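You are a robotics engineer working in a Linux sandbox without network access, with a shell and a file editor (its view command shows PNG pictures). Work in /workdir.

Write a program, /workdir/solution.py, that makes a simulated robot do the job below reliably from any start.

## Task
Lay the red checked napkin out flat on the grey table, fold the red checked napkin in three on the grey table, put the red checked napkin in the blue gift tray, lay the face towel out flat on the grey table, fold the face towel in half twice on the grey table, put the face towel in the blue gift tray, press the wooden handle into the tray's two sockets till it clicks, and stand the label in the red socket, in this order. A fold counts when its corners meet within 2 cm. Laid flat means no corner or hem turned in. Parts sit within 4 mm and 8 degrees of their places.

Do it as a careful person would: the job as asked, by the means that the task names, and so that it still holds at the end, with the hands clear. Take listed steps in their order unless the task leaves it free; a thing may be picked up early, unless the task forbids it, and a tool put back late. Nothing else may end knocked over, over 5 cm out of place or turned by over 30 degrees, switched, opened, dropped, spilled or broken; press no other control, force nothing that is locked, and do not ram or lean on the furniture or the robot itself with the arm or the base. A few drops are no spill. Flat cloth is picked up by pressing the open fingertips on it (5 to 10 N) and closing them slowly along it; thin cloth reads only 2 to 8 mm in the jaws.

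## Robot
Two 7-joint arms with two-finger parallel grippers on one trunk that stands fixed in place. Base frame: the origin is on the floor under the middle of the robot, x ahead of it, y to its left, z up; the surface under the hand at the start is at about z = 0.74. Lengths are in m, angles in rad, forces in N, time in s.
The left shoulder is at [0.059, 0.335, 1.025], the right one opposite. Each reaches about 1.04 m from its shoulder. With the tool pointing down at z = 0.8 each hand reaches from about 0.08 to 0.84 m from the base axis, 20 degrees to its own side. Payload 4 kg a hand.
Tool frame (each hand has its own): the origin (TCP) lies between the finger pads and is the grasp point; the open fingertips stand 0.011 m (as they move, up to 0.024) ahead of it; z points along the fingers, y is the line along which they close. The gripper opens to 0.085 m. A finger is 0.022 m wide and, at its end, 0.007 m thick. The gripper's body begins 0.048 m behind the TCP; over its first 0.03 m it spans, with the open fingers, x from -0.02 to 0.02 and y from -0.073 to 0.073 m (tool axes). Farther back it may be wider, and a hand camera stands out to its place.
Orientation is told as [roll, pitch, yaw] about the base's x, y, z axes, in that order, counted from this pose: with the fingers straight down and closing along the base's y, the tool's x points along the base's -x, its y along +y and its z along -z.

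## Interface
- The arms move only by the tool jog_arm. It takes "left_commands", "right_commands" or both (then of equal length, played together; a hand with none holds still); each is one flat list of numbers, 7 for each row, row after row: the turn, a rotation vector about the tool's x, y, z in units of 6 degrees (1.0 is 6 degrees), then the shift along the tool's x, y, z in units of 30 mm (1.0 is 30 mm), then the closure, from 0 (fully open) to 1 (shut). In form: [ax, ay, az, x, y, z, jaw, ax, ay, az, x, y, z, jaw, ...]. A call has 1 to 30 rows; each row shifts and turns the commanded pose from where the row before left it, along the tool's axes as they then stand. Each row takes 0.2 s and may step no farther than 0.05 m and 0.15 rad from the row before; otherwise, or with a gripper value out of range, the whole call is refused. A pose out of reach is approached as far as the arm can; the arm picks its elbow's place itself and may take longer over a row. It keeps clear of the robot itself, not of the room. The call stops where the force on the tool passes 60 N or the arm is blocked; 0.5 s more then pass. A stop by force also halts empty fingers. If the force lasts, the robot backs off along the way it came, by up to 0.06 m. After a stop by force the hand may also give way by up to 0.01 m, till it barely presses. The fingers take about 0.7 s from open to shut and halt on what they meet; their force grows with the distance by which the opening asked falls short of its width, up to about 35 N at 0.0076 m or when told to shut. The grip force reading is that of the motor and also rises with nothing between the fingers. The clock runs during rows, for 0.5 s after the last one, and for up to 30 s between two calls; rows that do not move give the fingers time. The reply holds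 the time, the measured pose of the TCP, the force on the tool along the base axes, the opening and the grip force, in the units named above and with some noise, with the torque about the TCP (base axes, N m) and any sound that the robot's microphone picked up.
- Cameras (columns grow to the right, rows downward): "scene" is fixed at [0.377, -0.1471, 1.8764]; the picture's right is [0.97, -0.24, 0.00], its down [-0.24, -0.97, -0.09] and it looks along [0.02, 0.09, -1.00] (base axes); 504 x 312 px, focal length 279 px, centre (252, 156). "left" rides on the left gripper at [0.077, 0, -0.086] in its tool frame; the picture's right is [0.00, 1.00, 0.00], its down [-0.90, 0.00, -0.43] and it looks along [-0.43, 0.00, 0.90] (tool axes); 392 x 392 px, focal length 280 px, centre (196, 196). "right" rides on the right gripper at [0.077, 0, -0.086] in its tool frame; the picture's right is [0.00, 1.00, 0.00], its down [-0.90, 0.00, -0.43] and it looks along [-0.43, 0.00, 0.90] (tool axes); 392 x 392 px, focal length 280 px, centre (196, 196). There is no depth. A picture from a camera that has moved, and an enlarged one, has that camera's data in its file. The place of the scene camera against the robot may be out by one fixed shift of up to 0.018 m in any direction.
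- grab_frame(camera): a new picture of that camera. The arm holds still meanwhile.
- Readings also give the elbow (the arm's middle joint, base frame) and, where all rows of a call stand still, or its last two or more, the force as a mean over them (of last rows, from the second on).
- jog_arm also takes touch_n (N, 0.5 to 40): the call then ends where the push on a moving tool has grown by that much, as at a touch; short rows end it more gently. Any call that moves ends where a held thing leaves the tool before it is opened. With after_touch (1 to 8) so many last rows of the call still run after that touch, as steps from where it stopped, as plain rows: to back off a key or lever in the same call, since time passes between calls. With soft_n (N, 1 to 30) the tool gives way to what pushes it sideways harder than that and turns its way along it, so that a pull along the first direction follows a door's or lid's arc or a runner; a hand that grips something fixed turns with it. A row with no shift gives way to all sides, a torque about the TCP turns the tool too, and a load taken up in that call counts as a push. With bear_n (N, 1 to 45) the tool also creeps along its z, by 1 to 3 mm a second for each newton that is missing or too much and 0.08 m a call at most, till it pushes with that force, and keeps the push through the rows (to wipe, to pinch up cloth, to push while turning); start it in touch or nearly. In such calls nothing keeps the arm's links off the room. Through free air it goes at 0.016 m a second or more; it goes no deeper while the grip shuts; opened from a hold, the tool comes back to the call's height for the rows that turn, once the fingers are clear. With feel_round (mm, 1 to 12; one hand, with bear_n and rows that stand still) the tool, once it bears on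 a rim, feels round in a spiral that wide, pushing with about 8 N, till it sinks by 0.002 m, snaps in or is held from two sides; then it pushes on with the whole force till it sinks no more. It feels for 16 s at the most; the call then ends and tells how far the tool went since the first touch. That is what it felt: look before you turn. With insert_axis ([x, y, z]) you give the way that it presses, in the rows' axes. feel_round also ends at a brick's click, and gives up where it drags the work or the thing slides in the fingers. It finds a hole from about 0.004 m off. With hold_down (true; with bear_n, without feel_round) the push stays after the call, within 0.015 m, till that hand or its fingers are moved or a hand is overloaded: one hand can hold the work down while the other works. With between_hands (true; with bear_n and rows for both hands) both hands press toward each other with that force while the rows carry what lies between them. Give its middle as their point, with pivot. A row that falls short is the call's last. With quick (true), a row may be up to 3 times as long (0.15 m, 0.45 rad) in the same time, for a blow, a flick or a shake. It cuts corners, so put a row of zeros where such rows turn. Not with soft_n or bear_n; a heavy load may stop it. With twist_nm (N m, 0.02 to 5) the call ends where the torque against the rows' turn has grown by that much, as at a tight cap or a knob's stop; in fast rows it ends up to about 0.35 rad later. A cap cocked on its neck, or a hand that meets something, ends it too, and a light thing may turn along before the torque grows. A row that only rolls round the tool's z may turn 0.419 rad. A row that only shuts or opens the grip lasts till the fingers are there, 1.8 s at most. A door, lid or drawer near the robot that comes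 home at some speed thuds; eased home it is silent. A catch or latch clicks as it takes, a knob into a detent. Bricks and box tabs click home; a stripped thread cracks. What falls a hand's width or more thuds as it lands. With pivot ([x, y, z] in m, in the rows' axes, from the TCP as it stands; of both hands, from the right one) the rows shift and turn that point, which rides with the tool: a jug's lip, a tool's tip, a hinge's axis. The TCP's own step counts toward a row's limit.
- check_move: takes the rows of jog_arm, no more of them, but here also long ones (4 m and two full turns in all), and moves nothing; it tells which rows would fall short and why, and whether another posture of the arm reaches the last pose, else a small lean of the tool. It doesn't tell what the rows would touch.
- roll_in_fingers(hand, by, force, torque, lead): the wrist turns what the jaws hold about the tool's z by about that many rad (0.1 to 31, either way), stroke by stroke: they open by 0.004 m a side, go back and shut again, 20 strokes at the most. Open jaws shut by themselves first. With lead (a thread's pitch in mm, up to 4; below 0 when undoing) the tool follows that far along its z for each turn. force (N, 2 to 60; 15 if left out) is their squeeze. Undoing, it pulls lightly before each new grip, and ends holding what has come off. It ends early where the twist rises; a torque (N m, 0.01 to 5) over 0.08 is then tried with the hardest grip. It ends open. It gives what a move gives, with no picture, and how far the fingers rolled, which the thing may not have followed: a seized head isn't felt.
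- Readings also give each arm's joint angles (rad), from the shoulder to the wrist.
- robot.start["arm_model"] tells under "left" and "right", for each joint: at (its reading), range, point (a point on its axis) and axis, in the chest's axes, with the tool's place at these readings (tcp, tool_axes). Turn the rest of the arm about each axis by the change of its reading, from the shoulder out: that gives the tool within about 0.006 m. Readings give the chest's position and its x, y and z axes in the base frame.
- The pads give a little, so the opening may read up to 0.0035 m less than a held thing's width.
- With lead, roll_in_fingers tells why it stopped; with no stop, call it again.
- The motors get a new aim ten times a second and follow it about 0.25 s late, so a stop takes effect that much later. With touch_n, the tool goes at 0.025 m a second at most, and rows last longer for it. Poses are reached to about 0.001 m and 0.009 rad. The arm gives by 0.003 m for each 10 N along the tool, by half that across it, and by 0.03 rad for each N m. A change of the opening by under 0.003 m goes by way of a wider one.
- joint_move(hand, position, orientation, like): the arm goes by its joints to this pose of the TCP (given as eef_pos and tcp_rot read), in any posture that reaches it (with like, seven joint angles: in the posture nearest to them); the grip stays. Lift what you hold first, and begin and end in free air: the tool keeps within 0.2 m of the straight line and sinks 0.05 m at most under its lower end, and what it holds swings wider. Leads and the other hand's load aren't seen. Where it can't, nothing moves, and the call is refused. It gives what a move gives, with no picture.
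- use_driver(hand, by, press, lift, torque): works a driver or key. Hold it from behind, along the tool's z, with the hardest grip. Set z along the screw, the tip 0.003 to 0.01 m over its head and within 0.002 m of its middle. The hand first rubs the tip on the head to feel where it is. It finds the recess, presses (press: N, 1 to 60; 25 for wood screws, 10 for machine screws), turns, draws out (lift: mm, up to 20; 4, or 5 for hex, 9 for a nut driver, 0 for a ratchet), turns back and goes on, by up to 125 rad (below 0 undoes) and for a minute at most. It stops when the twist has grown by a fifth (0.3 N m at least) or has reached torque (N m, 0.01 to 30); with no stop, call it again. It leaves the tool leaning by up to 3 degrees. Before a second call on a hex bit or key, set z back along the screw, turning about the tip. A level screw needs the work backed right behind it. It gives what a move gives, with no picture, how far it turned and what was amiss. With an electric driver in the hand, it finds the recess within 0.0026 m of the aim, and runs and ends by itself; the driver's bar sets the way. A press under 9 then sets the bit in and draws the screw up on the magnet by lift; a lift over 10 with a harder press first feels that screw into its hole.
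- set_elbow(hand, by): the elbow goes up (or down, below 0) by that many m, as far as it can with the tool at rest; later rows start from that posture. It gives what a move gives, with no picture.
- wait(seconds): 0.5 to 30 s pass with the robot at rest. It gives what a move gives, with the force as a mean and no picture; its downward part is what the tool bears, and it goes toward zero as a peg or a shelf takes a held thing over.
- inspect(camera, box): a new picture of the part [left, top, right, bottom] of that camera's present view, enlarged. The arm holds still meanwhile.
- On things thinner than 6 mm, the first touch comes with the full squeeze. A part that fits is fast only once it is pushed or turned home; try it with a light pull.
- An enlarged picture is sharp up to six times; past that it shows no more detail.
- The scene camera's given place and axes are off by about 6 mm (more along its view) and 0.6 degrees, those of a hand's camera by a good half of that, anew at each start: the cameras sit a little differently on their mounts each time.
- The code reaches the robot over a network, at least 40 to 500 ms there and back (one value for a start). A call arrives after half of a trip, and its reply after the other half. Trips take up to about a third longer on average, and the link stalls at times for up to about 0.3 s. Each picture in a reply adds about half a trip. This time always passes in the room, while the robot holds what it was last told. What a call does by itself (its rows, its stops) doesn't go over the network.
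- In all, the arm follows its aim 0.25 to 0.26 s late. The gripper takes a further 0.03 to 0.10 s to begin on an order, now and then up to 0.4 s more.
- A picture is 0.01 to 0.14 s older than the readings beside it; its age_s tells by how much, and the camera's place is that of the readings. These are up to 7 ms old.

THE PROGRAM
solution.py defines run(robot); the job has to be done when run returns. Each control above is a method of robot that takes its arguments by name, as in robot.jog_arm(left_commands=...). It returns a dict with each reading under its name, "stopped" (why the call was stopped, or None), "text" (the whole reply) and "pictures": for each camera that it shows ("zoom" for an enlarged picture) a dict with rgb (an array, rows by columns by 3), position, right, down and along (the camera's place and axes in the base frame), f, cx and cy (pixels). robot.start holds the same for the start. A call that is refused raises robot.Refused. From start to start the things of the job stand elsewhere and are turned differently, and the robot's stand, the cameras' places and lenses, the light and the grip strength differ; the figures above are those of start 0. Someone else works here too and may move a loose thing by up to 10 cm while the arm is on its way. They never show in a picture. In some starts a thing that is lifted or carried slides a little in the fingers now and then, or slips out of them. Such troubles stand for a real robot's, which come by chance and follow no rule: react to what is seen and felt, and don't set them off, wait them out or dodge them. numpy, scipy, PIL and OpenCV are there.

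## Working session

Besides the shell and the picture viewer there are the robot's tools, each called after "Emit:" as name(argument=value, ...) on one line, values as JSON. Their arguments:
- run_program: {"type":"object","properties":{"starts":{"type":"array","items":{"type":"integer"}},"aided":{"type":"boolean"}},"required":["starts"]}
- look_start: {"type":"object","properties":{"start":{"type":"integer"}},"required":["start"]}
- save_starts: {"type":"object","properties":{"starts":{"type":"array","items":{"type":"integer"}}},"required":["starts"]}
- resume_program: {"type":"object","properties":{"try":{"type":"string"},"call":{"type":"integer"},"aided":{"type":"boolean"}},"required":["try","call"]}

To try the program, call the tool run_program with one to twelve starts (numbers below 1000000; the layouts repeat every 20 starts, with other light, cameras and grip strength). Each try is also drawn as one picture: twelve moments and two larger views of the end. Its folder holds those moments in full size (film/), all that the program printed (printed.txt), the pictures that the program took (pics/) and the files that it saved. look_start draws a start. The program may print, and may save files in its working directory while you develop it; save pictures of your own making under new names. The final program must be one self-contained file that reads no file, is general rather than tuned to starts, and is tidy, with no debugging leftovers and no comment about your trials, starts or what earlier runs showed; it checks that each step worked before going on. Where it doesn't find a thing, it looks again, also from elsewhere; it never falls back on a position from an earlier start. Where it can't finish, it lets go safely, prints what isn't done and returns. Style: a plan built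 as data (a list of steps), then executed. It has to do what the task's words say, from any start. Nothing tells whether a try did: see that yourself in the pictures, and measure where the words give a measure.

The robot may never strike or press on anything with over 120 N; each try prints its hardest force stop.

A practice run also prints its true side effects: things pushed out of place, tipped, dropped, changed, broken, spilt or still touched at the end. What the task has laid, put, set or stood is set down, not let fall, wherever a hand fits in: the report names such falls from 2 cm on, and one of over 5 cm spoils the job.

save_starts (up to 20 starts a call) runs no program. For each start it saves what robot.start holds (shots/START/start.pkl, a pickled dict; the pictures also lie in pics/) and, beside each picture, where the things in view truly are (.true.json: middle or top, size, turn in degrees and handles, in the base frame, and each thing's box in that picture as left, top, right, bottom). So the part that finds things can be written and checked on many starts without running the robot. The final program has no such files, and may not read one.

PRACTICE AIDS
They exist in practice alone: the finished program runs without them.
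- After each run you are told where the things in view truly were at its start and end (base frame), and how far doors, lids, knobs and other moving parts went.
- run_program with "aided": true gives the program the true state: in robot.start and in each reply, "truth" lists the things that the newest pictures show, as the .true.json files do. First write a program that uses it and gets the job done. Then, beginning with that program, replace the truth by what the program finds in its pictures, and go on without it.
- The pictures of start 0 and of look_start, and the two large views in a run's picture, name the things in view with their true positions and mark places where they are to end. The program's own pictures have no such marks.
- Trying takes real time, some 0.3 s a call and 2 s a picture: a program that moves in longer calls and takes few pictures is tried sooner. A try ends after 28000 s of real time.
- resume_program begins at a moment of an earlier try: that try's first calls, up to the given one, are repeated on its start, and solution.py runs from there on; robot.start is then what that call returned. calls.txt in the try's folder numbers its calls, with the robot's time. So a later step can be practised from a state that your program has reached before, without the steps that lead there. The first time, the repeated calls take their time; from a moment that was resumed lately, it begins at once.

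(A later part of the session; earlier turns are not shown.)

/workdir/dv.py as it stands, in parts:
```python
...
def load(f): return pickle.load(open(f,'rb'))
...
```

```bash
cd /workdir; cat src/30_outline.py src/40_room.py src/45_worker.py
```

```text
# ------------------------------------------------------------ cloth outlines

Bite = namedtuple("Bite", "at inward")        # a point of the rim, and the way into the cloth
FLAT_WITHIN = 0.0085                          # how far the rim of a flat cloth may stray from a square


def grown(mask, radius):
    return cv2.distanceTransform((~mask).astype(np.uint8), cv2.DIST_L2, 5) * CELL <= radius


def closed(mask, radius):
    return ~grown(~grown(mask, radius), radius)


def opened(mask, radius):
    return grown(~grown(~mask, radius), radius)


def largest(mask, weight=None):
    """The connected patch that holds the most of `weight`."""
    count, labels = cv2.connectedComponents(mask.astype(np.uint8))
    sums = np.bincount(labels[mask if weight is None else mask & weight], minlength=max(count, 2))
    return labels == 1 + np.argmax(sums[1:])


def mat_colours(m):
    green = (m.red < -0.07) & (m.yellow > 0.04)
    blue = (m.red < -0.12) & (m.yellow < -0.15)
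    return opened(green & m.seen, 0.002), opened(blue & m.seen, 0.002)


def brighter_than_table(m, away):
    """How much lighter each cell is than the bare table round about it; `away` are the cells that may be table."""
    bare = (away & m.seen & (np.abs(m.red) < 0.04) & (np.abs(m.yellow) < 0.04)).astype(np.float32)
    return m.light - cv2.blur(m.light * bare, (61, 61)) / (cv2.blur(bare, (61, 61)) + 1e-4)


def napkin_mask(m):
    red = opened(m.seen & (m.red > 0.16) & (m.yellow < np.minimum(0.26, m.red * 0.8)) & (m.yellow > -0.1) & (m.light > -1.6), 0.0015)
    body = largest(closed(red, 0.009))
    green, blue = mat_colours(m)
    bright = np.clip(brighter_than_table(m, ~grown(body, 0.008)), 0, 0.3)
    cream = (m.red + m.yellow + 0.4 * bright > 0.105) & (m.yellow < m.red + 0.4 * bright - 0.01) & (m.yellow < 0.26)
    cream &= grown(body, 0.017) & ~grown(green | blue, 0.012) & m.seen & (m.yellow > 0)
    cloth = ndimage.binary_fill_holes(largest(opened(closed(body | cream, 0.002), 0.002), body))
    return largest(cloth & grown(opened(cloth, 0.0055) | body, 0.002), body)


def towel_mask(m):
    yellow = m.seen & (m.yellow > 0.42) & (m.red > -0.02) & (m.light > -1.6)
    body = largest(opened(yellow & (m.red < 0.38 * m.yellow), 0.009))
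    return ndimage.binary_fill_holes(largest(opened(grown(body, 0.006) & yellow, 0.0015), body))


class Corner:
    """A point of an outline, with the straight stretches that leave it."""

    def __init__(self, ring, index):
        self.ways, self.runs = [], []
        middles = []
        for step in (1, -1):
            side = np.roll(ring, -index, axis=0)[::step] if step > 0 else np.roll(ring[::-1], index + 1, axis=0)
            run = straight_run(side[:len(ring) // 2])
            near = side[4:max(min(run, 40), 14)]
            way = np.linalg.svd(near - near.mean(0))[2][0]
            self.ways.append(way * np.sign(way @ (near[-1] - side[0])))
            self.runs.append(side[:run + 1].copy())
            middles.append(near.mean(0))
        self.angle = float(np.arccos(np.clip(self.ways[0] @ self.ways[1], -1, 1)))
        self.inward = unit(left_of(self.ways[0]) - left_of(self.ways[1]) + self.ways[0] + self.ways[1])
        self.at = ring[index]
        along = np.linalg.lstsq(np.column_stack([self.ways[0], -self.ways[1]]), middles[1] - middles[0], rcond=None)[0]
        crossing = middles[0] + along[0] * self.ways[0]
        self.blunt = float(np.linalg.norm(crossing - self.at))
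        if self.blunt < 0.006:
            self.at = crossing
        self.lengths = [float(np.linalg.norm(run[-1] - self.at)) for run in self.runs]
        self.squareness = float(np.exp(-((self.angle - QUARTER) / 0.33) ** 2 - (self.blunt / 0.009) ** 2)
                                * min(1.0, min(self.lengths) / 0.04))


def straight_run(points):
    """How many of these points follow the first one in a nearly straight line."""
    best = 10
    for end in range(12, len(points), 2):
        chord = points[end] - points[0]
        off = np.abs((points[:end] - points[0]) @ left_of(unit(chord))).max()
        if off < 0.003 + 0.028 * np.linalg.norm(chord):
            best = end
        elif off > 0.016:
            break
    reach = (points[:best + 1] - points[0]) @ unit(points[max(best - 12, 6)] - points[0])
    bends = np.diff(reach[::3]) < 0.0018
    late = np.flatnonzero(bends[-5:])
    return best if not len(late) or best < 20 else 3 * (len(bends) - 5 + late[0])


class Outline:
    """The rim of a cloth seen from above: a ring of points one millimetre apart, running anticlockwise."""

    def __init__(self, m, mask):
        self.map, self.mask = m, mask
        self.area = mask.sum() * CELL ** 2
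        contour = max(cv2.findContours(mask.astype(np.uint8), cv2.RETR_EXTERNAL, cv2.CHAIN_APPROX_NONE)[0], key=len)
        ring = ndimage.gaussian_filter1d(m.place(contour[:, 0, ::-1]), 1.2, axis=0, mode="wrap")
        if np.sum(ring[:, 0] * np.roll(ring[:, 1], -1) - ring[:, 1] * np.roll(ring[:, 0], -1)) < 0:
            ring = ring[::-1]
        loop = np.vstack([ring, ring[:1]])
        arc = np.r_[0, np.cumsum(np.linalg.norm(np.diff(loop, axis=0), axis=1))]
        self.ring = np.column_stack([np.interp(np.arange(0, arc[-1], 0.001), arc, c) for c in loop.T])
        self.middle = m.place(np.argwhere(mask).mean(0))
        self.whole = not (grown(mask, 0.004) & ~m.seen).any() and not (mask[[0, -1]].any() or mask[:, [0, -1]].any())
        turn = (self.turning(9) + self.turning(20)) / 2
        peaks = np.flatnonzero((turn == ndimage.maximum_filter1d(turn, 31, mode="wrap")) & (turn > 0.6))
        self.corners = [Corner(self.ring, i) for i in peaks]

    def along_checks(self, start, way, length, inward):
        """From 0 to 1: how well the check pattern beside this stretch of the rim runs along with it."""
        along, across = np.meshgrid(np.arange(0.004, length - 0.003, 0.001), np.arange(0.003, 0.024, 0.001))
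        cells = self.map.cell(start + along[..., None] * way + across[..., None] * inward)
        red = ndimage.gaussian_filter(ndimage.map_coordinates(self.map.red, np.moveaxis(cells, -1, 0), order=1), 0.5)
        slope = np.gradient(red, axis=1) + 1j * np.gradient(red, axis=0)
        fit = (np.abs(slope) ** 2 * np.cos(4 * np.angle(slope))).sum() / ((np.abs(slope) ** 2).sum() + 1e-9)
        return float(np.clip((fit - 0.08) / 0.25, 0.05, 1))

    def turning(self, span):
        back, on = self.ring - np.roll(self.ring, span, axis=0), np.roll(self.ring, -span, axis=0) - self.ring
        return np.arctan2(back[:, 0] * on[:, 1] - back[:, 1] * on[:, 0], (back * on).sum(1))

    def edges(self):
        """The four sides of the rectangle that fits the outline best, anticlockwise."""
        box = cv2.boxPoints(cv2.minAreaRect((self.ring * 1000).astype(np.float32))).astype(float) / 1000
        if left_of(box[1] - box[0]) @ (box[2] - box[1]) < 0:
            box = box[::-1]
        lines = []
        for a, b in zip(box, np.roll(box, -1, axis=0)):
            way, length = unit(b - a), np.linalg.norm(b - a)
            along = np.linspace(0.12, 0.88, 40) * length
            beside = np.abs((self.ring - a) @ way - along[:, None]) < 0.0015
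            depth = np.where(beside, (self.ring - a) @ left_of(way), 0.3).min(1)
            slope, offset = 0.0, np.median(depth)
            for reach in (0.012, 0.006, 0.003):
                fits = np.abs(depth - offset - slope * along) < reach
                if fits.sum() > 12:
                    slope = np.clip(np.polyfit(along[fits], depth[fits], 1)[0], -0.3, 0.3)
                    offset = np.mean(depth[fits] - slope * along[fits])
            lines.append((a + offset * left_of(way), unit(way + slope * left_of(way))))
        corners = [p + u * np.linalg.solve(np.column_stack([u, -v]), q - p)[0] for (p, u), (q, v) in zip(lines, lines[-1:] + lines)]
        return [Edge(a, b, self.ring) for a, b in zip(corners, corners[1:] + corners)]

    def edge(self, outward):
        return min(self.edges(), key=lambda e: e.inward @ outward)

    def covers(self, points):
        return ndimage.map_coordinates(self.mask, self.map.cell(points).T, order=0).all()

    def tucks(self):
        """Where a corner or a stretch of hem is turned in: the place where it should lie, and the nearest point of the rim."""
        edges = self.edges()
        places = [e.ends[0] for e in edges] + [e.worst for e in edges if np.linalg.norm(e.worst - e.middle) < 0.35 * e.length]
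        pairs = [(p, self.ring[np.linalg.norm(self.ring - p, axis=1).argmin()]) for p in places]
        return [(a, b) for a, b in pairs if FLAT_WITHIN <= np.linalg.norm(b - a) < 0.05 and (b - a) @ (self.middle - a) > 0]


class Edge:
    """A side of a cloth that lies as a rectangle; `fault` tells how far the rim strays from it."""

    def __init__(self, a, b, ring):
        self.ends, self.middle = (a, b), (a + b) / 2
        self.length, self.way = float(np.linalg.norm(b - a)), unit(b - a)
        self.inward = left_of(self.way)
        points = np.linspace(a, b, 60)
        misses = np.linalg.norm(points[:, None] - ring, axis=-1).min(1)
        self.fault, self.worst = float(misses.max()), points[misses.argmax()]

    def bites(self, insets):
        first, last = np.broadcast_to(insets, 2)
        return [Bite(self.ends[0] + self.way * first, self.inward), Bite(self.ends[1] - self.way * last, self.inward)]


# ------------------------------------------------------- things on the table

class Block:
    """An upright box on the table; its length runs along `angle`."""

    def __init__(self, middle, angle, length, width, top):
        self.middle, self.angle = np.array(middle[:2], float), angle
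        self.length, self.width, self.top = length, width, top

    def local(self, xy):
        return (np.asarray(xy) - self.middle) @ np.array([heading(self.angle), heading(self.angle + QUARTER)]).T

    def at(self, along, across=0.0):
        return self.middle + along * heading(self.angle) + across * heading(self.angle + QUARTER)

    def distance(self, points):
        beyond = np.c_[np.abs(self.local(points[:, :2])) - [self.length / 2, self.width / 2], points[:, 2] - self.top]
        return np.linalg.norm(np.maximum(beyond, 0), axis=1)


def hand_spheres(p, opening):
    """Balls (middle, radius) that together cover the gripper, its camera and the wrist."""
    balls = [(0, 0, z, 0.046) for z in (-0.11, -0.15, -0.19, -0.23, -0.27)] + [(0.085, 0, -0.1, 0.03), (0.05, 0, -0.11, 0.025)]
    for side in (1, -1):
        balls += [(0, side * (opening / 2 + 0.002), 0.008, 0.012), (0, side * (opening / 2 + 0.008), -0.015, 0.015),
                  (0, side * (opening / 2 + 0.014), -0.04, 0.02), (0, side * 0.045, -0.068, 0.028)]
    balls = np.array(balls)
    return p[:3] + balls[:, :3] @ axes_of(p).T, balls[:, 3]


def clearance(p, opening, blocks):
    middles, radii = hand_spheres(p, opening)
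    return min([(block.distance(middles) - radii).min() for block in blocks], default=1.0)


def hands_apart(p, q, opening):
    (middles_p, radii), (middles_q, _) = hand_spheres(p, opening), hand_spheres(q, opening)
    radii[:5] += 0.009
    return (np.linalg.norm(middles_p[:, None] - middles_q, axis=-1) - radii[:, None] - radii).min()


# ------------------------------------------------------------ hands and eyes

CARRY_Z = 0.96
LOOKOUTS = [(x, y) for x in (0.5, 0.74) for y in (-0.12, 0.22, -0.45)]      # together they cover the table
CAMERA_AXES = np.array([[0, 1, 0], [-0.903, 0, -0.43], [-0.43, 0, 0.903]]).T


def fingertips_at(xy, z, yaw, pitch=0.0, roll=0.0, opening=0.0):
    """The tool pose that puts the middle between the fingertips over this point, and their lowest edge at z."""
    p = pose(xy, z, yaw, pitch, roll)
    axes = axes_of(p)
    p[:3] -= axes[:, 2] * tip_reach(opening)
    p[2] += 0.006 * abs(axes[2, 0]) + (opening / 2 + 0.005) * abs(axes[2, 1])
    return p


def tips_of(p, opening=0.0):
    return p[:3] + axes_of(p)[:, 2] * tip_reach(opening)


def camera_over(xy, z, yaw=0.0, pitch=0.0, roll=0.0):
    """The tool pose at this height whose camera has this spot of the table in the clear middle of its picture."""
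    p = pose(xy, z, yaw, pitch, roll)
    eye, ray = axes_of(p) @ [0.077, 0, -0.086], axes_of(p) @ [-0.24, 0, 0.97]
    return shifted(p, *-(eye + ray * (TABLE_Z - z - eye[2]) / ray[2])[:2])


def camera_at(eye, target, yaw):
    """The tool pose with this yaw that puts the camera here and the target in the clear middle of its picture."""
    way = unit(np.asarray(target) - eye)
    ahead, aside = way[:2] @ heading(yaw), way[:2] @ heading(yaw + QUARTER)
    roll = np.arcsin(aside / 0.97)
    p = pose(eye, eye[2], yaw, np.arctan2(0.24, 0.97 * np.cos(roll)) - np.arctan2(ahead, -way[2]), roll)
    return shifted(p, *-(axes_of(p) @ [0.077, 0, -0.086]))


def other(hand):
    return HANDS[1 - HANDS.index(hand)]


class Worker:
    """The robot with its calibrated cameras, and what it knows of the things that stand on the table."""

    def __init__(self, robot):
        self.arms = Arms(robot)
        self.robot = robot
        self.mount = {h: np.zeros(6) for h in HANDS}
        self.blocks = {}
        self.chance = np.random.default_rng(0)
        self.lane = None                      # y of the middle of the free stretch of table

    def picture(self, hand, box=None):
        arms = self.arms
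        if box is None:
            picture = arms.note(self.robot.grab_frame(camera=hand))["pictures"][hand]
        else:
            picture = arms.note(self.robot.inspect(camera=hand, box=[int(v) for v in box]))["pictures"]["zoom"]
        view = View(picture).remounted(self.mount[hand])
        view.blank_fingers(arms.measured(hand), arms.opening(hand))
        keep_view(view, arms.reading)
        return view

    def close_up(self, hand, points, border=0.012):
        """An enlarged picture of these points, from where the hand stands."""
        tool = self.arms.measured(hand)
        local = ((np.atleast_2d(points) - tool[:3]) @ axes_of(tool) - [0.077, 0, -0.086]) @ CAMERA_AXES
        pixels = 196 + 280 * local[:, :2] / local[:, 2:]
        half = np.clip(np.ptp(pixels, axis=0).max() / 2 + 280 * border / local[:, 2].min() + 8, 33, 196)
        middle = np.clip((pixels.min(0) + pixels.max(0)) / 2, half, 392 - half)
        return self.picture(hand, [*(middle - half), *(middle + half)])

    def reaching(self, hand, xy, z, yaw, pitch=0.0):
        """The pose that puts the fingertips here, leaned no more than reach asks for."""
        p = fingertips_at(xy, z, yaw, pitch)
        for _ in range(3):
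            p = fingertips_at(xy, z, *self.arms.reach[hand].leaned(p)[3:])
        return p

    def over(self, hand, xy, z, turn=0.0):
        """The pose at this height that looks at this spot, leaned as reach asks for it."""
        p = camera_over(xy, z, SIDE[hand] * turn)
        for _ in range(3):
            p = camera_over(xy, z, *self.arms.reach[hand].leaned(p)[3:])
        return p

    def parked(self, hand):
        return pose((0.42, 0.40), 1.08, 0.8, 0.1) if hand == "left" else pose((0.42, -0.45), 1.08, -0.8, 0.1)

    def go(self, paths, gaps=None):
        """Moves these hands through their way points, one after the other if need be, while an idle hand makes room."""
        arms, paths = self.arms, {h: np.atleast_2d(p) for h, p in paths.items()}
        count = len(next(iter(paths.values())))
        arms.move({h: paths.get(h, [self.parked(h)] * count) for h in HANDS}, gaps)
        for step in range(count):
            for hand in HANDS[::-1]:
                if hand in paths and not arms.arrived(hand, paths[hand][-1]):
                    arms.move({hand: paths[hand][step]}, gaps)
        return all(arms.arrived(h, p[-1]) for h, p in paths.items())

    def spare_fingers(self):
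        """The openings that take the fingers of each empty hand out of its camera's view."""
        return {h: FULL_OPENING for h in HANDS if not self.arms.holding(h)}

    def let_go(self):
        """Sets down whatever the hands hold, opens them and lifts them clear."""
        arms = self.arms
        if arms.holders():
            arms.move({h: shifted(arms.aim[h], dz=min(0.0, TABLE_Z + 0.035 - arms.aim[h][2])) for h in arms.holders()}, speed=0.025, touch_n=3)
        arms.hold({h: max(0.04, arms.gap[h]) for h in HANDS})
        arms.move({h: shifted(p, dz=max(0.0, CARRY_Z - p[2])) for h, p in arms.aim.items()})

    def withdraw(self):
        self.let_go()
        self.go({h: self.parked(h) for h in HANDS}, self.spare_fingers())

    def relax(self):
        """Takes an arm out of a twisted posture."""
        for hand in HANDS:
            if self.arms.is_contorted(hand):
                self.arms.move({h: shifted(p, dz=max(0.0, 1.03 - p[2])) for h, p in self.arms.aim.items()})
                self.arms.straighten(hand, self.parked(hand))

    def sighted(self, mask, level, place, turn):
        """The outline of what this mask picks out near this place, seen whole and enlarged from above, or None."""
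        def outline_in(view, low, high):
            m = Map(view, level, (max(low[0], TABLE_X[0] - 0.06), min(high[0], TABLE_X[1] + 0.03)), (low[1], high[1]))
            found = mask(m)
            return Outline(m, found) if found.sum() * CELL ** 2 > 0.004 else None

        for z in (1.1, 1.16, 1.2):
            place = np.clip(place, (0.34, -0.6), (0.84, 0.42))
            hand = "left" if place[1] > 0.04 else "right"
            self.go({hand: self.over(hand, place, z, turn)}, self.spare_fingers())
            view = self.picture(hand)
            outline = outline_in(view, place - 0.36, place + 0.36)
            if outline is None:
                return None
            if outline.whole and np.linalg.norm(outline.middle - place) < 0.16:
                pixels = view.project(np.c_[outline.ring, np.full(len(outline.ring), level)])
                low, high = pixels.min(0) - 22, pixels.max(0) + 22
                half = min((high - low).max() / 2, 196)
                middle = np.clip((low + high) / 2, half, 392 - half)
                view = self.picture(hand, [*(middle - half), *(middle + half)])
                sharper = outline_in(view, outline.ring.min(0) - 0.045, outline.ring.max(0) + 0.045)
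                return sharper if sharper and sharper.whole else outline
            place = outline.middle
        return None

    def sightings(self, mask, level, place=None, turn=0.0):
        """Yields such outlines, first from over the place where the thing was left, then from all over the table."""
        self.relax()
        for lookout in [place] * (place is not None) + LOOKOUTS:
            outline = self.sighted(mask, level, lookout, turn)
            if outline is not None:
                yield outline

    def calibrate(self, hand):
        """Finds out how this hand's camera sits on its mount, from views of the same things from all sides."""
        side, views = SIDE[hand], []
        middle = np.array([0.46, 0.13 + 0.06 * side]) + self.chance.uniform(-0.015, 0.015, 2)
        for dx, dy, z, yaw, pitch in ((0, -0.12, 1.05, 0.1, 0), (0, 0.1, 1.03, 0.1, 0), (0, 0, 0.96, 0.1, -0.3), (0.1, 0, 1.0, 1.57, 0.5),
                                      (-0.08, 0, 1.0, 1.57, 0.5), (0, 0, 0.96, 3.14, 0.6), (0, 0.1, 1.03, 3.14, 0), (0, -0.12, 1.05, 3.14, 0)):
            self.go({hand: camera_over(middle + [dx, dy], z, yaw * side, pitch)})
            self.robot.wait(seconds=0.5)
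            views.append(self.picture(hand))
        error = mount_error(views)
        if error is None:
            raise StepFailed("the %s camera's views have too little in common" % hand)
        self.mount[hand] += error
```

```bash
cd /workdir; cat src/47_things.py; head -n 30 runs/028_start104/log.txt | cut -c1-200; for k in 103 108 109 113 115; do echo == $k; grep -E "depth|pressed|seen in|gauge" runs/028_start$k/log.txt | cut -c1-160; done
```

```text
# ------------------------------------------------- finding and sliding things

HOLDER_SIZE = (0.313, 0.049, 0.764)            # length, width, height of the top
TRAY_SIZE = (0.356, 0.2, 0.797)
MAT_SIZE = (0.19, 0.19, 0.743)
TRAY_FLOOR, SOCKET_TOP, HANDLE_TOP, CADDY_TOP = 0.743, 0.792, 0.892, 0.85
HANDLE_SPAN = 0.221                           # between its legs, and between the wooden sockets
RED_SOCKET = -0.185                           # from the tray's middle, along it
HANDLE_SEAT, LABEL_SEAT = 0.024, -0.135       # from the holder's middle, along it
LANE_OFFSET = 0.29                            # from the tray's middle to that of the free table beside it
HOLDER_AWAY, HOLDER_AT_HAND = 0.765, 0.61     # x at which the holder leaves room for a cloth, and at which it is in easy reach


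def is_wood(red, yellow):
    return (red > 0.06) & (yellow > 0.17) & (yellow < 0.66) & (red > 0.3 * yellow)


def is_dark_wood(red, yellow):
    return (red > 0.27) & (yellow > 0.22) & (red > 0.6 * yellow) & (red < 1.6 * yellow)


def is_stick(red, yellow):
    return (red > 0.04) & (yellow > 0.2)


def is_red(red, yellow):
    return (red > 0.4) & (yellow < 0.25)


def hull_of(mask):
    hull = np.zeros(mask.shape, np.uint8)
    if mask.any():
        cv2.fillConvexPoly(hull, cv2.convexHull(cv2.findNonZero(mask.astype(np.uint8))), 1)
    return hull > 0


def holder_mask(m):
    return largest(opened(closed(m.seen & is_wood(m.red, m.yellow), 0.004), 0.013))


def tray_mask(m):
    blue = opened(m.over_table & (m.yellow < -0.12) & (m.red < -0.04) & (m.light > -1.8), 0.001)
    return hull_of(blue & largest(grown(blue, 0.016), blue))


def caddy_mask(m):
    green = opened(m.seen & (m.red < -0.25) & (m.yellow > 0.05), 0.003)
    yellow = opened(m.seen & (m.yellow > 0.42) & (m.red > -0.05), 0.002)
    weave = green & grown(yellow & ~grown(opened(yellow, 0.018), 0.02), 0.02)
    return hull_of(weave & largest(grown(weave, 0.012), weave))


def block_of(outline, top):
    """The box of this height that shows as this outline. A side that faces the camera shows its foot."""
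    edges, eye = sorted(outline.edges(), key=lambda e: -e.length), outline.map.view.eye
    away = [(eye[:2] - e.middle) @ e.inward for e in edges]
    middles = [e.middle + (a < 0) * (e.middle - eye[:2]) * (top - TABLE_Z) / (eye[2] - top) for e, a in zip(edges, away)]
    frame = Block(outline.middle, bearing(edges[np.argmin(away[:2])].way), 0, 0, top)
    sides, ends = frame.local(middles[:2])[:, 1], frame.local(middles[2:])[:, 0]
    log('block', frame.at(ends.mean(), sides.mean()), np.degrees(frame.angle), np.ptp(ends), np.ptp(sides))
    return Block(frame.at(ends.mean(), sides.mean()), frame.angle, np.ptp(ends), np.ptp(sides), top)


def mat_in(m, colour):
    """The square that holds the most of this colour and the least of the bare table, or None."""
    weave = closed(colour & largest(grown(colour, 0.01), colour), 0.015)
    if weave.sum() * CELL ** 2 < 0.001:
        return None
    bare = m.seen & ~weave & opened((np.abs(m.red) < 0.05) & (np.abs(m.yellow) < 0.05), 0.008)
    evidence, centre = weave * np.float32(1) - bare, np.argwhere(weave).mean(0)
    fits, side = [], int(MAT_SIZE[0] / CELL / 2)
    for angle in np.radians(np.arange(-45, 45, 2)):
        axes = np.array([heading(angle), heading(angle + QUARTER)]) * 2
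        cells = (centre + np.moveaxis(np.mgrid[-100:101, -100:101], 0, -1) @ axes).astype(np.float32)
        score = cv2.blur(cv2.remap(evidence, cells[..., 1], cells[..., 0], cv2.INTER_LINEAR), (side, side), borderType=cv2.BORDER_CONSTANT)
        fits.append((score.max(), angle, m.place(cells[score > score.max() - 0.002].mean(0))))
    _, angle, middle = max(fits, key=lambda fit: fit[0])
    return Block(middle, angle, *MAT_SIZE)


class Things:
    """Finds the tray, the holder, the caddy and the mats, and slides loose things over the table."""

    def __init__(self, worker):
        self.worker, self.arms = worker, worker.arms
        self.tray = self.holder = self.holder_home = None
        self.mat_homes = []
        self.loaded = True                    # whether the handle stands in the holder

    def find(self, name, mask, size, last, turn=0.0):
        """Yields the thing's box and the map that shows it, for as long as there is another place to look from."""
        for _ in range(2):
            for outline in self.worker.sightings(mask, size[2], last and last.middle, turn):
                block = block_of(outline, size[2])
                if abs(block.length - size[0]) < 0.015 and -0.016 < block.width - size[1] < 0.028:
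                    yield Block(block.at(0, min(0.0, size[1] - block.width) / 2), block.angle, *size), outline.map
        raise StepFailed("the %s is nowhere to be seen" % name)

    def find_tray(self):
        """The tray, with its red socket at the back of its length."""
        for tray, m in self.find("gift tray", tray_mask, TRAY_SIZE, self.tray, QUARTER):
            red = tray.local(m.place(np.argwhere(is_red(m.red, m.yellow) & m.seen)))
            counts = [(np.linalg.norm(red - [end * RED_SOCKET, 0], axis=1) < 0.012).sum() for end in (1, -1)]
            if max(counts) > 60 or self.tray:
                tray.angle = nearest_turn(tray.angle, self.tray.angle, np.pi) if self.tray else nearest_turn(tray.angle + np.pi * np.argmax(counts), 0)
                break
        self.tray, blocks = tray, self.worker.blocks
        for side in (1, -1):
            blocks["tray side", side] = Block(tray.at(0, side * (tray.width / 2 - 0.005)), tray.angle, tray.length, 0.01, tray.top)
            blocks["tray end", side] = Block(tray.at(side * (tray.length / 2 - 0.005)), tray.angle, 0.01, tray.width, tray.top)
            blocks["socket", side] = Block(tray.at(0, side * HANDLE_SPAN / 2), tray.angle, 0.02, 0.026, SOCKET_TOP)
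        blocks["red socket"] = Block(tray.at(RED_SOCKET), tray.angle, 0.016, 0.016, SOCKET_TOP)
        compare(self, 'gift tray', tray)
        return tray

    def find_holder(self):
        """The holder; its length points from the label's place toward the handle's."""
        for holder, m in self.find("holder", holder_mask, HOLDER_SIZE, self.holder):
            if self.holder:
                holder.angle = nearest_turn(holder.angle, self.holder.angle, np.pi)
                break
            band = holder.local(m.place(np.argwhere(opened(m.seen & is_dark_wood(m.red, m.yellow), 0.002))))
            legs = [(np.linalg.norm(band - [end * (HANDLE_SEAT + HANDLE_SPAN / 2), 0], axis=1) < 0.012).sum() for end in (1, -1)]
            if np.ptp(legs) > 40:
                holder.angle = nearest_turn(holder.angle + np.pi * np.argmax(legs), 0)
                break
        self.holder = self.worker.blocks["holder"] = holder
        self.worker.blocks["handle"] = Block(holder.middle, holder.angle, holder.length, 0.02, HANDLE_TOP if self.loaded else holder.top)
        compare(self, 'trimmings holder', holder)
        return holder

    def find_caddy(self):
        """Notes the caddy, if there is one, as something to keep clear of."""
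        for outline in self.worker.sightings(caddy_mask, CADDY_TOP, LOOKOUTS[4]):
            caddy = block_of(outline, CADDY_TOP)
            self.worker.blocks["caddy"] = Block(caddy.middle, caddy.angle, caddy.length + 0.025, caddy.width + 0.02, CADDY_TOP)
            compare(self, 'woven caddy', self.worker.blocks["caddy"])
            return

    def find_mats(self):
        """The green and the blue mat; None for one that is hidden."""
        self.worker.go({"left": self.worker.over("left", LOOKOUTS[1], 1.14)}, self.worker.spare_fingers())
        m = Map(self.worker.picture("left"), MAT_SIZE[2], (TABLE_X[0] - 0.02, 0.8), (self.worker.lane, TABLE_Y[1]))
        mats = [mat_in(m, colour) for colour in mat_colours(m)]
        for mat in mats: compare(self, 'woven table mat', mat)
        return mats

    def survey(self):
        self.worker.lane = self.find_tray().middle[1] + LANE_OFFSET
        self.find_caddy()
        self.mat_homes = self.find_mats()

    def slide_holder(self, holder, middle, angle):
        """Slides the holder over the table: by the legs of the handle while that stands in it, else by its body."""
        def drawn_back(p, by):
            return shifted(p, *(axes_of(p)[:, 2] * -by))

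        def carried(p, share):
            frame = Block(holder.middle + (middle - holder.middle) * share, holder.angle + (angle - holder.angle) * share, *HOLDER_SIZE)
            return pose(frame.at(*holder.local(p[:2])), p[2], p[3] + frame.angle - holder.angle, p[4])

        arms, yaw = self.arms, nearest_turn(holder.angle, -QUARTER, np.pi)
        if self.loaded:
            legs = [holder.at(HANDLE_SEAT) + heading(yaw) * HANDLE_SPAN / 2 * -SIDE[h] for h in HANDS]
            poses, gap = {h: pose(leg, holder.top + 0.031, yaw + QUARTER, -0.78) for h, leg in zip(HANDS, legs)}, 0.028
        else:
            poses, gap = {"right": fingertips_at(holder.middle, TABLE_Z + 0.005, yaw, opening=holder.width)}, FULL_OPENING
        gaps = {h: gap for h in poses}
        if self.worker.go({h: [drawn_back(p, 0.22), drawn_back(p, 0.04)] for h, p in poses.items()}, gaps):
            arms.move(poses, speed=0.025, touch_n=4)
            if all(arms.arrived(h, p) for h, p in poses.items()):
                arms.hold({h: 0 for h in poses}, 4); state(arms, 'gripped', list(poses))
                if all(arms.opening(h) > 0.008 for h in poses):
                    self.holder_home = self.holder_home or holder
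                    arms.move({h: [carried(p, share) for share in (0.33, 0.67, 1)] for h, p in poses.items()}, speed=0.06, spin=0.2)
                    state(arms, 'slid', list(poses))
                arms.hold(gaps, 3)
        arms.move({h: [drawn_back(arms.aim[h], 0.05), shifted(drawn_back(arms.aim[h], 0.1), dz=0.1)] for h in poses}, speed=0.12)

    def bring_holder(self, middle, angle):
        """Slides the holder to this place, until it is seen there."""
        for _ in range(5):
            holder = self.find_holder()
            angle = nearest_turn(angle, holder.angle, np.pi)
            if np.linalg.norm(holder.middle - middle) < 0.012 and abs(holder.angle - angle) < 0.08:
                return
            self.slide_holder(holder, middle, angle)
            self.holder = Block(middle, angle, *HOLDER_SIZE)
        raise StepFailed("the holder does not slide to where it should")

    def holder_to(self, x):
        self.bring_holder(np.array([x, self.worker.lane + 0.015]), QUARTER)

    def holder_back(self):
        if self.holder_home:
            self.bring_holder(self.holder_home.middle, self.holder_home.angle)

    def slide_mat(self, mat, middle, angle):
        """Presses the open fingertips on the mat and draws it to this place."""
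        arms, hand = self.arms, "left"
        start = fingertips_at(mat.middle, mat.top, 0.5, opening=FULL_OPENING)
        if self.worker.go({hand: [shifted(start, dz=0.2), shifted(start, dz=0.012)]}, {hand: FULL_OPENING}):
            arms.move({hand: shifted(start, dz=-0.003)}, speed=0.02, touch_n=3)
            arms.hold({hand: FULL_OPENING}, 4, bear_n=8)
            arms.move({hand: arms.aim[hand] + pose(middle - mat.middle, 0, angle - mat.angle)}, speed=0.03, spin=0.2, bear_n=8)
        arms.move({hand: shifted(arms.aim[hand], dz=0.15)})

    def mats_back(self):
        """Slides each mat that was pulled along with a cloth back to its place."""
        for _ in range(4):
            strays = [(mat, place.middle, nearest_turn(place.angle, mat.angle, QUARTER))
                      for mat, place in zip(self.find_mats(), self.mat_homes) if mat and place]
            strays = [(mat, middle, angle) for mat, middle, angle in strays if np.linalg.norm(mat.middle - middle) > V['mat'] or abs(mat.angle - angle) > 0.25]
            if not strays:
                return
            self.slide_mat(*strays[0])
        raise StepFailed("a mat does not slide back to its place")
    0 #step 0 calibrate the left camera
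   57 calib 1934 785 [-3.0078, -2.0943, -1.3548, 2.5726, -3.0782, -2.0968]
   57 #step 32 calibrate the right camera
   72 STOP None ['right hand out of reach, approached as far as the arm can: row 2 (row 2: joint 6, 7 at its end (1 is at the shoulder); short by 0.023 m and 0.0 rad)'] {'left': [0.421, 0.401, 1.08, 0
   72 STOP None ['right hand out of reach, approached as far as the arm can: row 1 (row 1: joint 6, 7 at its end (1 is at the shoulder); short by 0.033 m and 0.0 rad)'] {'right': [0.426, -0.01, 1.045,
   76 STOP None ['right hand out of reach, approached as far as the arm can: row 3 (row 3: joint 6, 7 at its end (1 is at the shoulder); short by 0.03 m and 0.07 rad)'] {'left': [0.42, 0.4, 1.08, 0.79
   77 STOP None ['right hand out of reach, approached as far as the arm can: row 1 (row 1: joint 6, 7 at its end (1 is at the shoulder); short by 0.01 m and 0.017 rad)'] {'right': [0.392, 0.037, 0.986
   81 STOP None ['right hand out of reach, approached as far as the arm can: row 1 (row 1: joint 6, 7 at its end (1 is at the shoulder); short by 0.014 m and 0.122 rad)'] {'left': [0.42, 0.4, 1.08, 0.
   82 STOP None ['right hand out of reach, approached as far as the arm can: row 1 (row 1: joint 6, 7 at its end (1 is at the shoulder); short by 0.014 m and 0.122 rad)'] {'right': [0.393, 0.034, 0.98
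   85 STOP None ['right hand out of reach, approached as far as the arm can: row 1 (row 1: joint 6, 7 at its end (1 is at the shoulder); short by 0.007 m and 0.122 rad)'] {'left': [0.42, 0.399, 1.081,
   86 STOP None ['right hand out of reach, approached as far as the arm can: row 1 (row 1: joint 6, 7 at its end (1 is at the shoulder); short by 0.008 m and 0.14 rad)'] {'right': [0.393, 0.031, 0.987
   90 STOP None ['right hand out of reach, approached as far as the arm can: row 1 (row 1: joint 6, 7 at its end (1 is at the shoulder); short by 0.004 m and 0.14 rad)'] {'left': [0.42, 0.399, 1.08, 0
   91 STOP None ['right hand out of reach, approached as far as the arm can: row 1 (row 1: joint 6, 7 at its end (1 is at the shoulder); short by 0.005 m and 0.14 rad)'] {'right': [0.392, 0.029, 0.985
   95 STOP None ['right hand out of reach, approached as far as the arm can: row 1 (row 1: joint 6, 7 at its end (1 is at the shoulder); short by 0.008 m and 0.122 rad)'] {'left': [0.42, 0.4, 1.079, 0
   96 STOP None ['right hand out of reach, approached as far as the arm can: row 1 (row 1: joint 6, 7 at its end (1 is at the shoulder); short by 0.008 m and 0.14 rad)'] {'right': [0.393, 0.027, 0.985
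  100 STOP None ['right hand out of reach, approached as far as the arm can: row 1 (row 1: joint 6, 7 at its end (1 is at the shoulder); short by 0.006 m and 0.14 rad)'] {'left': [0.42, 0.4, 1.08, 0.7
  101 STOP None ['right hand out of reach, approached as far as the arm can: row 1 (row 1: joint 6, 7 at its end (1 is at the shoulder); short by 0.006 m and 0.14 rad)'] {'right': [0.393, 0.024, 0.985
  116 calib 2592 1854 [1.0254, -2.749, 0.0051, -5.3971, -4.9147, -1.0086]
  116 #step 76 survey the table
  124 STOP None ['right hand out of reach, approached as far as the arm can: row 2 (row 2: joint 6, 7 at its end (1 is at the shoulder); short by 0.023 m and 0.0 rad)'] {'left': [0.42, 0.4, 1.08, 0.79
  131 straightened left t 96.4 p [0.42, 0.4, 1.08, 0.803, 0.105, 0.0] err [0.0, 0.0, 0.0, 0.0, 0.0, 0.0] F [-0.5, 0.7, -1.0] open 0.0851 q [-0.3, 0.2, -0.1, 1.5, -0.0, 1.5, 2.6]  
  135 straightened right t 100.9 p [0.42, -0.451, 1.08, -0.8, 0.099, 0.002] err [0.0, 0.0, 0.0, 0.0, 0.0, 0.0] F [-0.4, 0.7, -0.3] open 0.0852 q [0.6, 0.5, 1.4, 1.5, -0.5, 1.7, -3.1]  
  136 STOP None ['right hand out of reach, approached as far as the arm can: row 3 (row 3: joint 6, 7 at its end (1 is at the shoulder); short by 0.021 m and 0.035 rad)'] {'left': [0.421, 0.401, 1.079
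  138 STOP None ['right hand out of reach, approached as far as the arm can: row 1 (row 1: joint 6, 7 at its end (1 is at the shoulder); short by 0.035 m and 0.087 rad)'] {'right': [0.442, -0.344, 1.0
  140 STOP None ['right hand out of reach, approached as far as the arm can: row 1 (row 1: joint 6, 7 at its end (1 is at the shoulder); short by 0.019 m and 0.105 rad)'] {'left': [0.419, 0.4, 1.08, 0
  141 STOP None ['right hand out of reach, approached as far as the arm can: row 1 (row 1: joint 6, 7 at its end (1 is at the shoulder); short by 0.019 m and 0.105 rad)'] {'right': [0.442, -0.345, 1.0
  143 STOP None ['right hand out of reach, approached as far as the arm can: row 1 (row 1: joint 6, 7 at its end (1 is at the shoulder); short by 0.025 m and 0.105 rad)'] {'left': [0.419, 0.401, 1.08,
  144 STOP None ['right hand out of reach, approached as far as the arm can: row 1 (row 1: joint 6, 7 at its end (1 is at the shoulder); short by 0.027 m and 0.105 rad)'] {'right': [0.442, -0.346, 1.0
  153 block [0.6487, 0.1203] 8.9557 0.1624 0.0313
  155 STOP None ['right hand out of reach, approached as far as the arm can: row 4 (row 4: joint 6, 7 at its end (1 is at the shoulder); short by 0.004 m and 0.035 rad)'] {'left': [0.484, 0.257, 1.116
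== 103
  243 gauge [[-112.1659, -0.3358, 138.8338], [109.3045, 0.1226, 138.8359]] [[0.0151, -0.0001, -0.9999], [0.0032, -0.0042, -1.0]]
  256 depth -0.0053 [1.3, -0.6, 0.5] []
  260 depth -0.0048 [-1.3, 0.0, 0.2] []
  268 depth 0.0288 [-0.1, 0.2, 1.3] ['heard: snap']
  275 seen in 0.6 None
  277 seen in -0.6 (np.float64(0.006851587539741189), np.float64(0.11740927168914496))
  282 seen in 0.6 None
  285 seen in -0.6 (np.float64(0.01473433718735737), np.float64(0.011600184126080588))
  288 seen in 1.2 None
  292 seen in -1.2 None
== 108
  268 gauge [[-113.6855, 0.8238, 141.4352], [114.2487, 0.4014, 137.6104]] [[0.0329, -0.0054, -0.9994], [-0.017, 0.0119, -0.9998]]
  285 depth 0.0283 [0.0, 0.2, -0.3] []
  288 pressed 20 0.0298 [-3.1, -1.5, 20.0] ['heard: snap']
  295 seen in 0.6 (np.float64(0.002411515142795799), np.float64(-0.11897526911722472))
  299 seen in 0.6 None
  302 seen in -0.6 (np.float64(0.016093629322263697), np.float64(0.09621841471960586))
  305 seen in 1.2 None
  309 seen in -1.2 None
== 109
  264 gauge [[-107.6846, -0.3408, 138.8267], [113.4493, -0.0161, 138.7196]] [[-0.0019, 0.0064, -1.0], [0.0072, 0.001, -1.0]]
  278 depth 0.0287 [-0.4, -0.6, -1.2] ['heard: snap']
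  286 seen in 0.6 (np.float64(0.006888252225323267), np.float64(-0.0232144372338422))
  290 seen in 0.6 None
  292 seen in -0.6 (np.float64(0.013966863936926572), np.float64(0.07424422173617759))
  296 seen in 1.2 None
  299 seen in -1.2 None
== 113
  274 gauge [[-111.7089, -0.5309, 139.1654], [109.7555, -0.6306, 139.4568]] [[0.0148, -0.0004, -0.9999], [0.0054, -0.0033, -1.0]]
  290 depth 0.0288 [-0.3, -0.3, -2.3] ['heard: snap']
  296 seen in 0.6 (np.float64(0.005809172564462228), np.float64(-0.06854235946604355))
  300 seen in 0.6 None
  302 seen in -0.6 (np.float64(0.01386678231686259), np.float64(0.08715371918387431))
  305 seen in 1.2 None
  309 seen in -1.2 (np.float64(0.005644231704526464), np.float64(0.0015700680133409058))
  347 gauge [[2.2191, -0.6194, 79.8755]] [[-0.0948, -0.0002, -0.9955]]
  364 depth 0.0203 [-1.1, 0.3, 0.3] []
  366 pressed 4 0.0204 [0.2, 0.2, 3.3] []
  372 seen in 1.2 (np.float64(0.0009596133156683679), np.float64(0.03831227833741477))
== 115
  308 gauge [[-110.5704, -0.7495, 136.9105], [108.6234, 0.0554, 138.5904]] [[-0.0672, 0.0338, -0.9972], [0.0069, 0.0005, -1.0]]
  325 depth 0.0283 [0.3, -0.4, -0.2] ['heard: snap']
  333 seen in 0.6 (np.float64(0.01095196667941995), np.float64(0.0849058745763152))
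  336 seen in -0.6 (np.float64(0.006079159654085061), np.float64(0.09862944287945725))
  340 seen in 0.6 None
  343 seen in -0.6 None
  347 seen in 1.2 None
  350 seen in -1.2 (np.float64(0.00283588165651609), np.float64(-0.09116636314330642))
  392 gauge [[1.4958, 0.2938, 76.7124]] [[-0.0773, -0.0085, -0.997]]
  408 depth 0.0212 [-0.8, -0.2, 0.6] []
  411 pressed 4 0.0212 [0.2, -0.3, 3.0] []
  418 seen in 1.2 (np.float64(0.0008620126248603579), np.float64(-0.004384556507606811))
```

```bash
cd /workdir; cat > t25.py <<'E'
import pickle,numpy as np,glob
for k in range(20):
    s=pickle.load(open(f'shots/{k}/start.pkl','rb'))
    print(k,np.round(s['left_joint angles'],2),np.round(s['right_joint angles'],2), np.round(s['chest position'],3))
print(s['arm_model']['right']['range'], s['arm_model']['left']['range'])
for k in (101,103,104,106,108,109,113,115):
    for n in (1,9):
        v,r=pickle.load(open(f'runs/028_start{k}/v{n:03d}.pkl','rb'))
        print(k,n,np.round(r['left_joint angles'],2),np.round(r['right_joint angles'],2))
E
python3 t25.py; head -n 20 runs/028_start104/calls.txt | cut -c1-200; ls runs/028_start104 | head -n 20; ls runs/028_start104/pics | head
```

```text
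0 [-0.12  0.33 -0.45  1.41  0.14  1.43  2.81] [ 0.03  0.29 -0.56  1.39  0.15  1.51  2.56] [ 0.    -0.     1.025]
1 [-0.    0.36 -0.69  1.46  0.23  1.4   2.45] [-0.34  0.34 -0.99  1.55  0.28  1.4   2.47] [-0.    -0.     1.025]
2 [ 0.11  0.31 -0.51  1.39  0.15  1.48  2.53] [-0.57  0.61 -1.23  1.59  0.58  1.36  2.41] [ 0.    -0.     1.025]
3 [-0.01  0.49 -0.58  1.31  0.26  1.42  2.59] [-0.01  0.35 -0.67  1.5   0.22  1.37  2.47] [-0.    -0.     1.025]
4 [-0.16  0.33 -0.5   1.4   0.16  1.45  2.8 ] [-0.31  0.54 -0.93  1.47  0.43  1.36  2.5 ] [-0.     0.     1.025]
5 [ 0.09  0.3  -0.51  1.4   0.15  1.48  2.54] [-0.23  0.55 -0.89  1.4   0.42  1.39  2.48] [ 0.    -0.     1.025]
6 [ 0.15  0.31 -0.44  1.47  0.13  1.39  2.54] [-0.31  0.27 -0.87  1.56  0.21  1.4   2.56] [0.    0.    1.025]
7 [-0.57  0.32 -1.2   1.57  0.3   1.46  2.49] [-0.2   0.52 -0.84  1.35  0.38  1.44  2.52] [-0.    -0.     1.025]
8 [-0.07  0.34 -0.38  1.5   0.13  1.32  2.82] [-0.39  0.57 -1.08  1.46  0.51  1.41  2.44] [-0.     0.     1.025]
9 [-0.2   0.56 -0.85  1.41  0.42  1.36  2.48] [-0.58  0.36 -1.28  1.56  0.35  1.48  2.44] [0.    0.    1.025]
10 [-0.02  0.29 -0.6   1.5   0.16  1.4   2.56] [-0.17  0.31 -0.81  1.43  0.22  1.5   2.5 ] [-0.     0.     1.025]
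11 [-0.13  0.4  -0.57  1.38  0.22  1.43  2.7 ] [-0.57  0.59 -1.3   1.46  0.57  1.52  2.43] [ 0.    -0.     1.025]
12 [-0.2   0.48 -0.7   1.52  0.32  1.25  2.6 ] [-0.61  0.6  -1.35  1.45  0.58  1.55  2.42] [-0.     0.     1.025]
13 [-0.61  0.47 -1.46  1.52  0.46  1.56  2.31] [-0.58  0.59 -1.24  1.58  0.57  1.38  2.43] [-0.    -0.     1.025]
14 [-0.22  0.39 -0.56  1.61  0.22  1.21  2.75] [-0.47  0.55 -1.14  1.45  0.5   1.45  2.47] [-0.     0.     1.025]
15 [-0.11  0.48 -0.65  1.38  0.29  1.38  2.59] [-0.6   0.6  -1.25  1.59  0.58  1.37  2.42] [-0.    -0.     1.025]
16 [ 2.48 -0.78  1.5   1.52  0.78  1.66  2.22] [-0.32  0.26 -0.89  1.49  0.2   1.49  2.57] [0.    0.    1.025]
17 [-0.07  0.54 -0.7   1.35  0.34  1.37  2.51] [-0.37  0.32 -1.03  1.48  0.27  1.5   2.48] [-0.     0.     1.025]
18 [-0.13  0.46 -0.64  1.42  0.28  1.35  2.62] [-0.24  0.55 -0.87  1.46  0.42  1.33  2.48] [ 0.    -0.     1.025]
19 [ 0.02  0.21 -0.44  1.56  0.09  1.39  2.68] [-0.21  0.33 -0.87  1.5   0.26  1.43  2.47] [-0.    -0.     1.025]
[[-3.05433, 3.05433], [-2.19911, 2.19911], [-3.05433, 3.05433], [0.03491, 2.53073], [-3.05433, 3.05433], [-2.04204, 2.04204], [-3.05433, 3.05433]] [[-3.05433, 3.05433], [-2.19911, 2.19911], [-3.05433, 3.05433], [0.03491, 2.53073], [-3.05433, 3.05433], [-2.04204, 2.04204], [-3.05433, 3.05433]]
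101 1 [-0.01  0.64 -1.16  1.33  0.57  1.54  1.95] [-1.06  0.39 -1.02  1.46  0.26  1.54  2.38]
101 9 [-2.85 -0.26 -2.37  1.51 -0.21  1.53  2.83] [ 0.01  0.55 -1.07  1.39  0.48  1.48  1.99]
103 1 [ 0.18  0.47 -0.71  1.35  0.31  1.43  2.17] [-1.07  0.4  -1.05  1.46  0.27  1.55  2.37]
103 9 [-2.72 -0.3  -2.17  1.51 -0.28  1.56  2.9 ] [-0.    0.56 -1.09  1.39  0.49  1.49  1.98]
104 1 [ 0.27  0.44 -0.53  1.35  0.23  1.41  2.24] [ 0.56  0.48  1.45  1.52 -0.47  1.66 -3.06]
104 9 [-2.74 -0.3  -2.19  1.51 -0.27  1.56  2.9 ] [ 1.42  0.87  1.77  1.44 -0.87  1.81 -3.06]
106 1 [ 0.35  0.42 -0.42  1.34  0.17  1.41  2.29] [-0.81  0.29 -0.61  1.47  0.1   1.52  2.55]
106 9 [-2.73 -0.3  -2.19  1.51 -0.27  1.55  2.89] [ 0.1   0.48 -0.85  1.39  0.35  1.44  2.1 ]
108 1 [ 0.23  0.46 -0.62  1.34  0.27  1.43  2.21] [-0.79  0.28 -0.58  1.46  0.1   1.52  2.55]
108 9 [-2.73 -0.3  -2.17  1.51 -0.28  1.56  2.9 ] [ 0.11  0.47 -0.83  1.39  0.35  1.43  2.1 ]
109 1 [ 0.26  0.45 -0.56  1.34  0.23  1.42  2.23] [-1.05  0.38 -1.    1.46  0.25  1.54  2.39]
109 9 [-2.73 -0.31 -2.18  1.5  -0.27  1.56  2.9 ] [ 0.    0.55 -1.07  1.39  0.48  1.48  1.99]
113 1 [ 0.24  0.45 -0.6   1.34  0.26  1.42  2.21] [-1.04  0.38 -0.99  1.46  0.24  1.54  2.4 ]
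113 9 [-2.73 -0.31 -2.17  1.51 -0.28  1.56  2.9 ] [ 0.    0.55 -1.07  1.39  0.48  1.48  1.99]
115 1 [ 0.22  0.45 -0.62  1.35  0.26  1.42  2.21] [-0.57  0.25 -0.28  1.48  0.02  1.51  2.64]
115 9 [-2.74 -0.3  -2.19  1.51 -0.27  1.56  2.9 ] [ 0.22  0.42 -0.63  1.39  0.24  1.41  2.19]
1 3.5 s jog_arm
2 4.9 s wait
3 5.0 s grab_frame
4 7.2 s jog_arm
5 8.5 s wait
6 8.7 s grab_frame
7 10.5 s jog_arm
8 11.7 s wait
9 11.9 s grab_frame
10 15.5 s jog_arm
11 16.7 s wait
12 16.9 s grab_frame
13 18.9 s jog_arm
14 20.2 s wait
15 20.4 s grab_frame
16 24.3 s jog_arm
17 25.6 s wait
18 25.8 s grab_frame
19 28.2 s jog_arm
20 29.4 s wait
calls.txt
film
film.png
log.txt
pics
printed.txt
solution.py
v001.pkl
v002.pkl
v003.pkl
v004.pkl
v005.pkl
v006.pkl
v007.pkl
v008.pkl
v009.pkl
v010.pkl
v011.pkl
v012.pkl
v013.pkl
000_left.json
000_left.png
000_right.json
000_right.png
000_scene.json
000_scene.png
003_left.json
003_left.png
007_left.json
007_left.png
```

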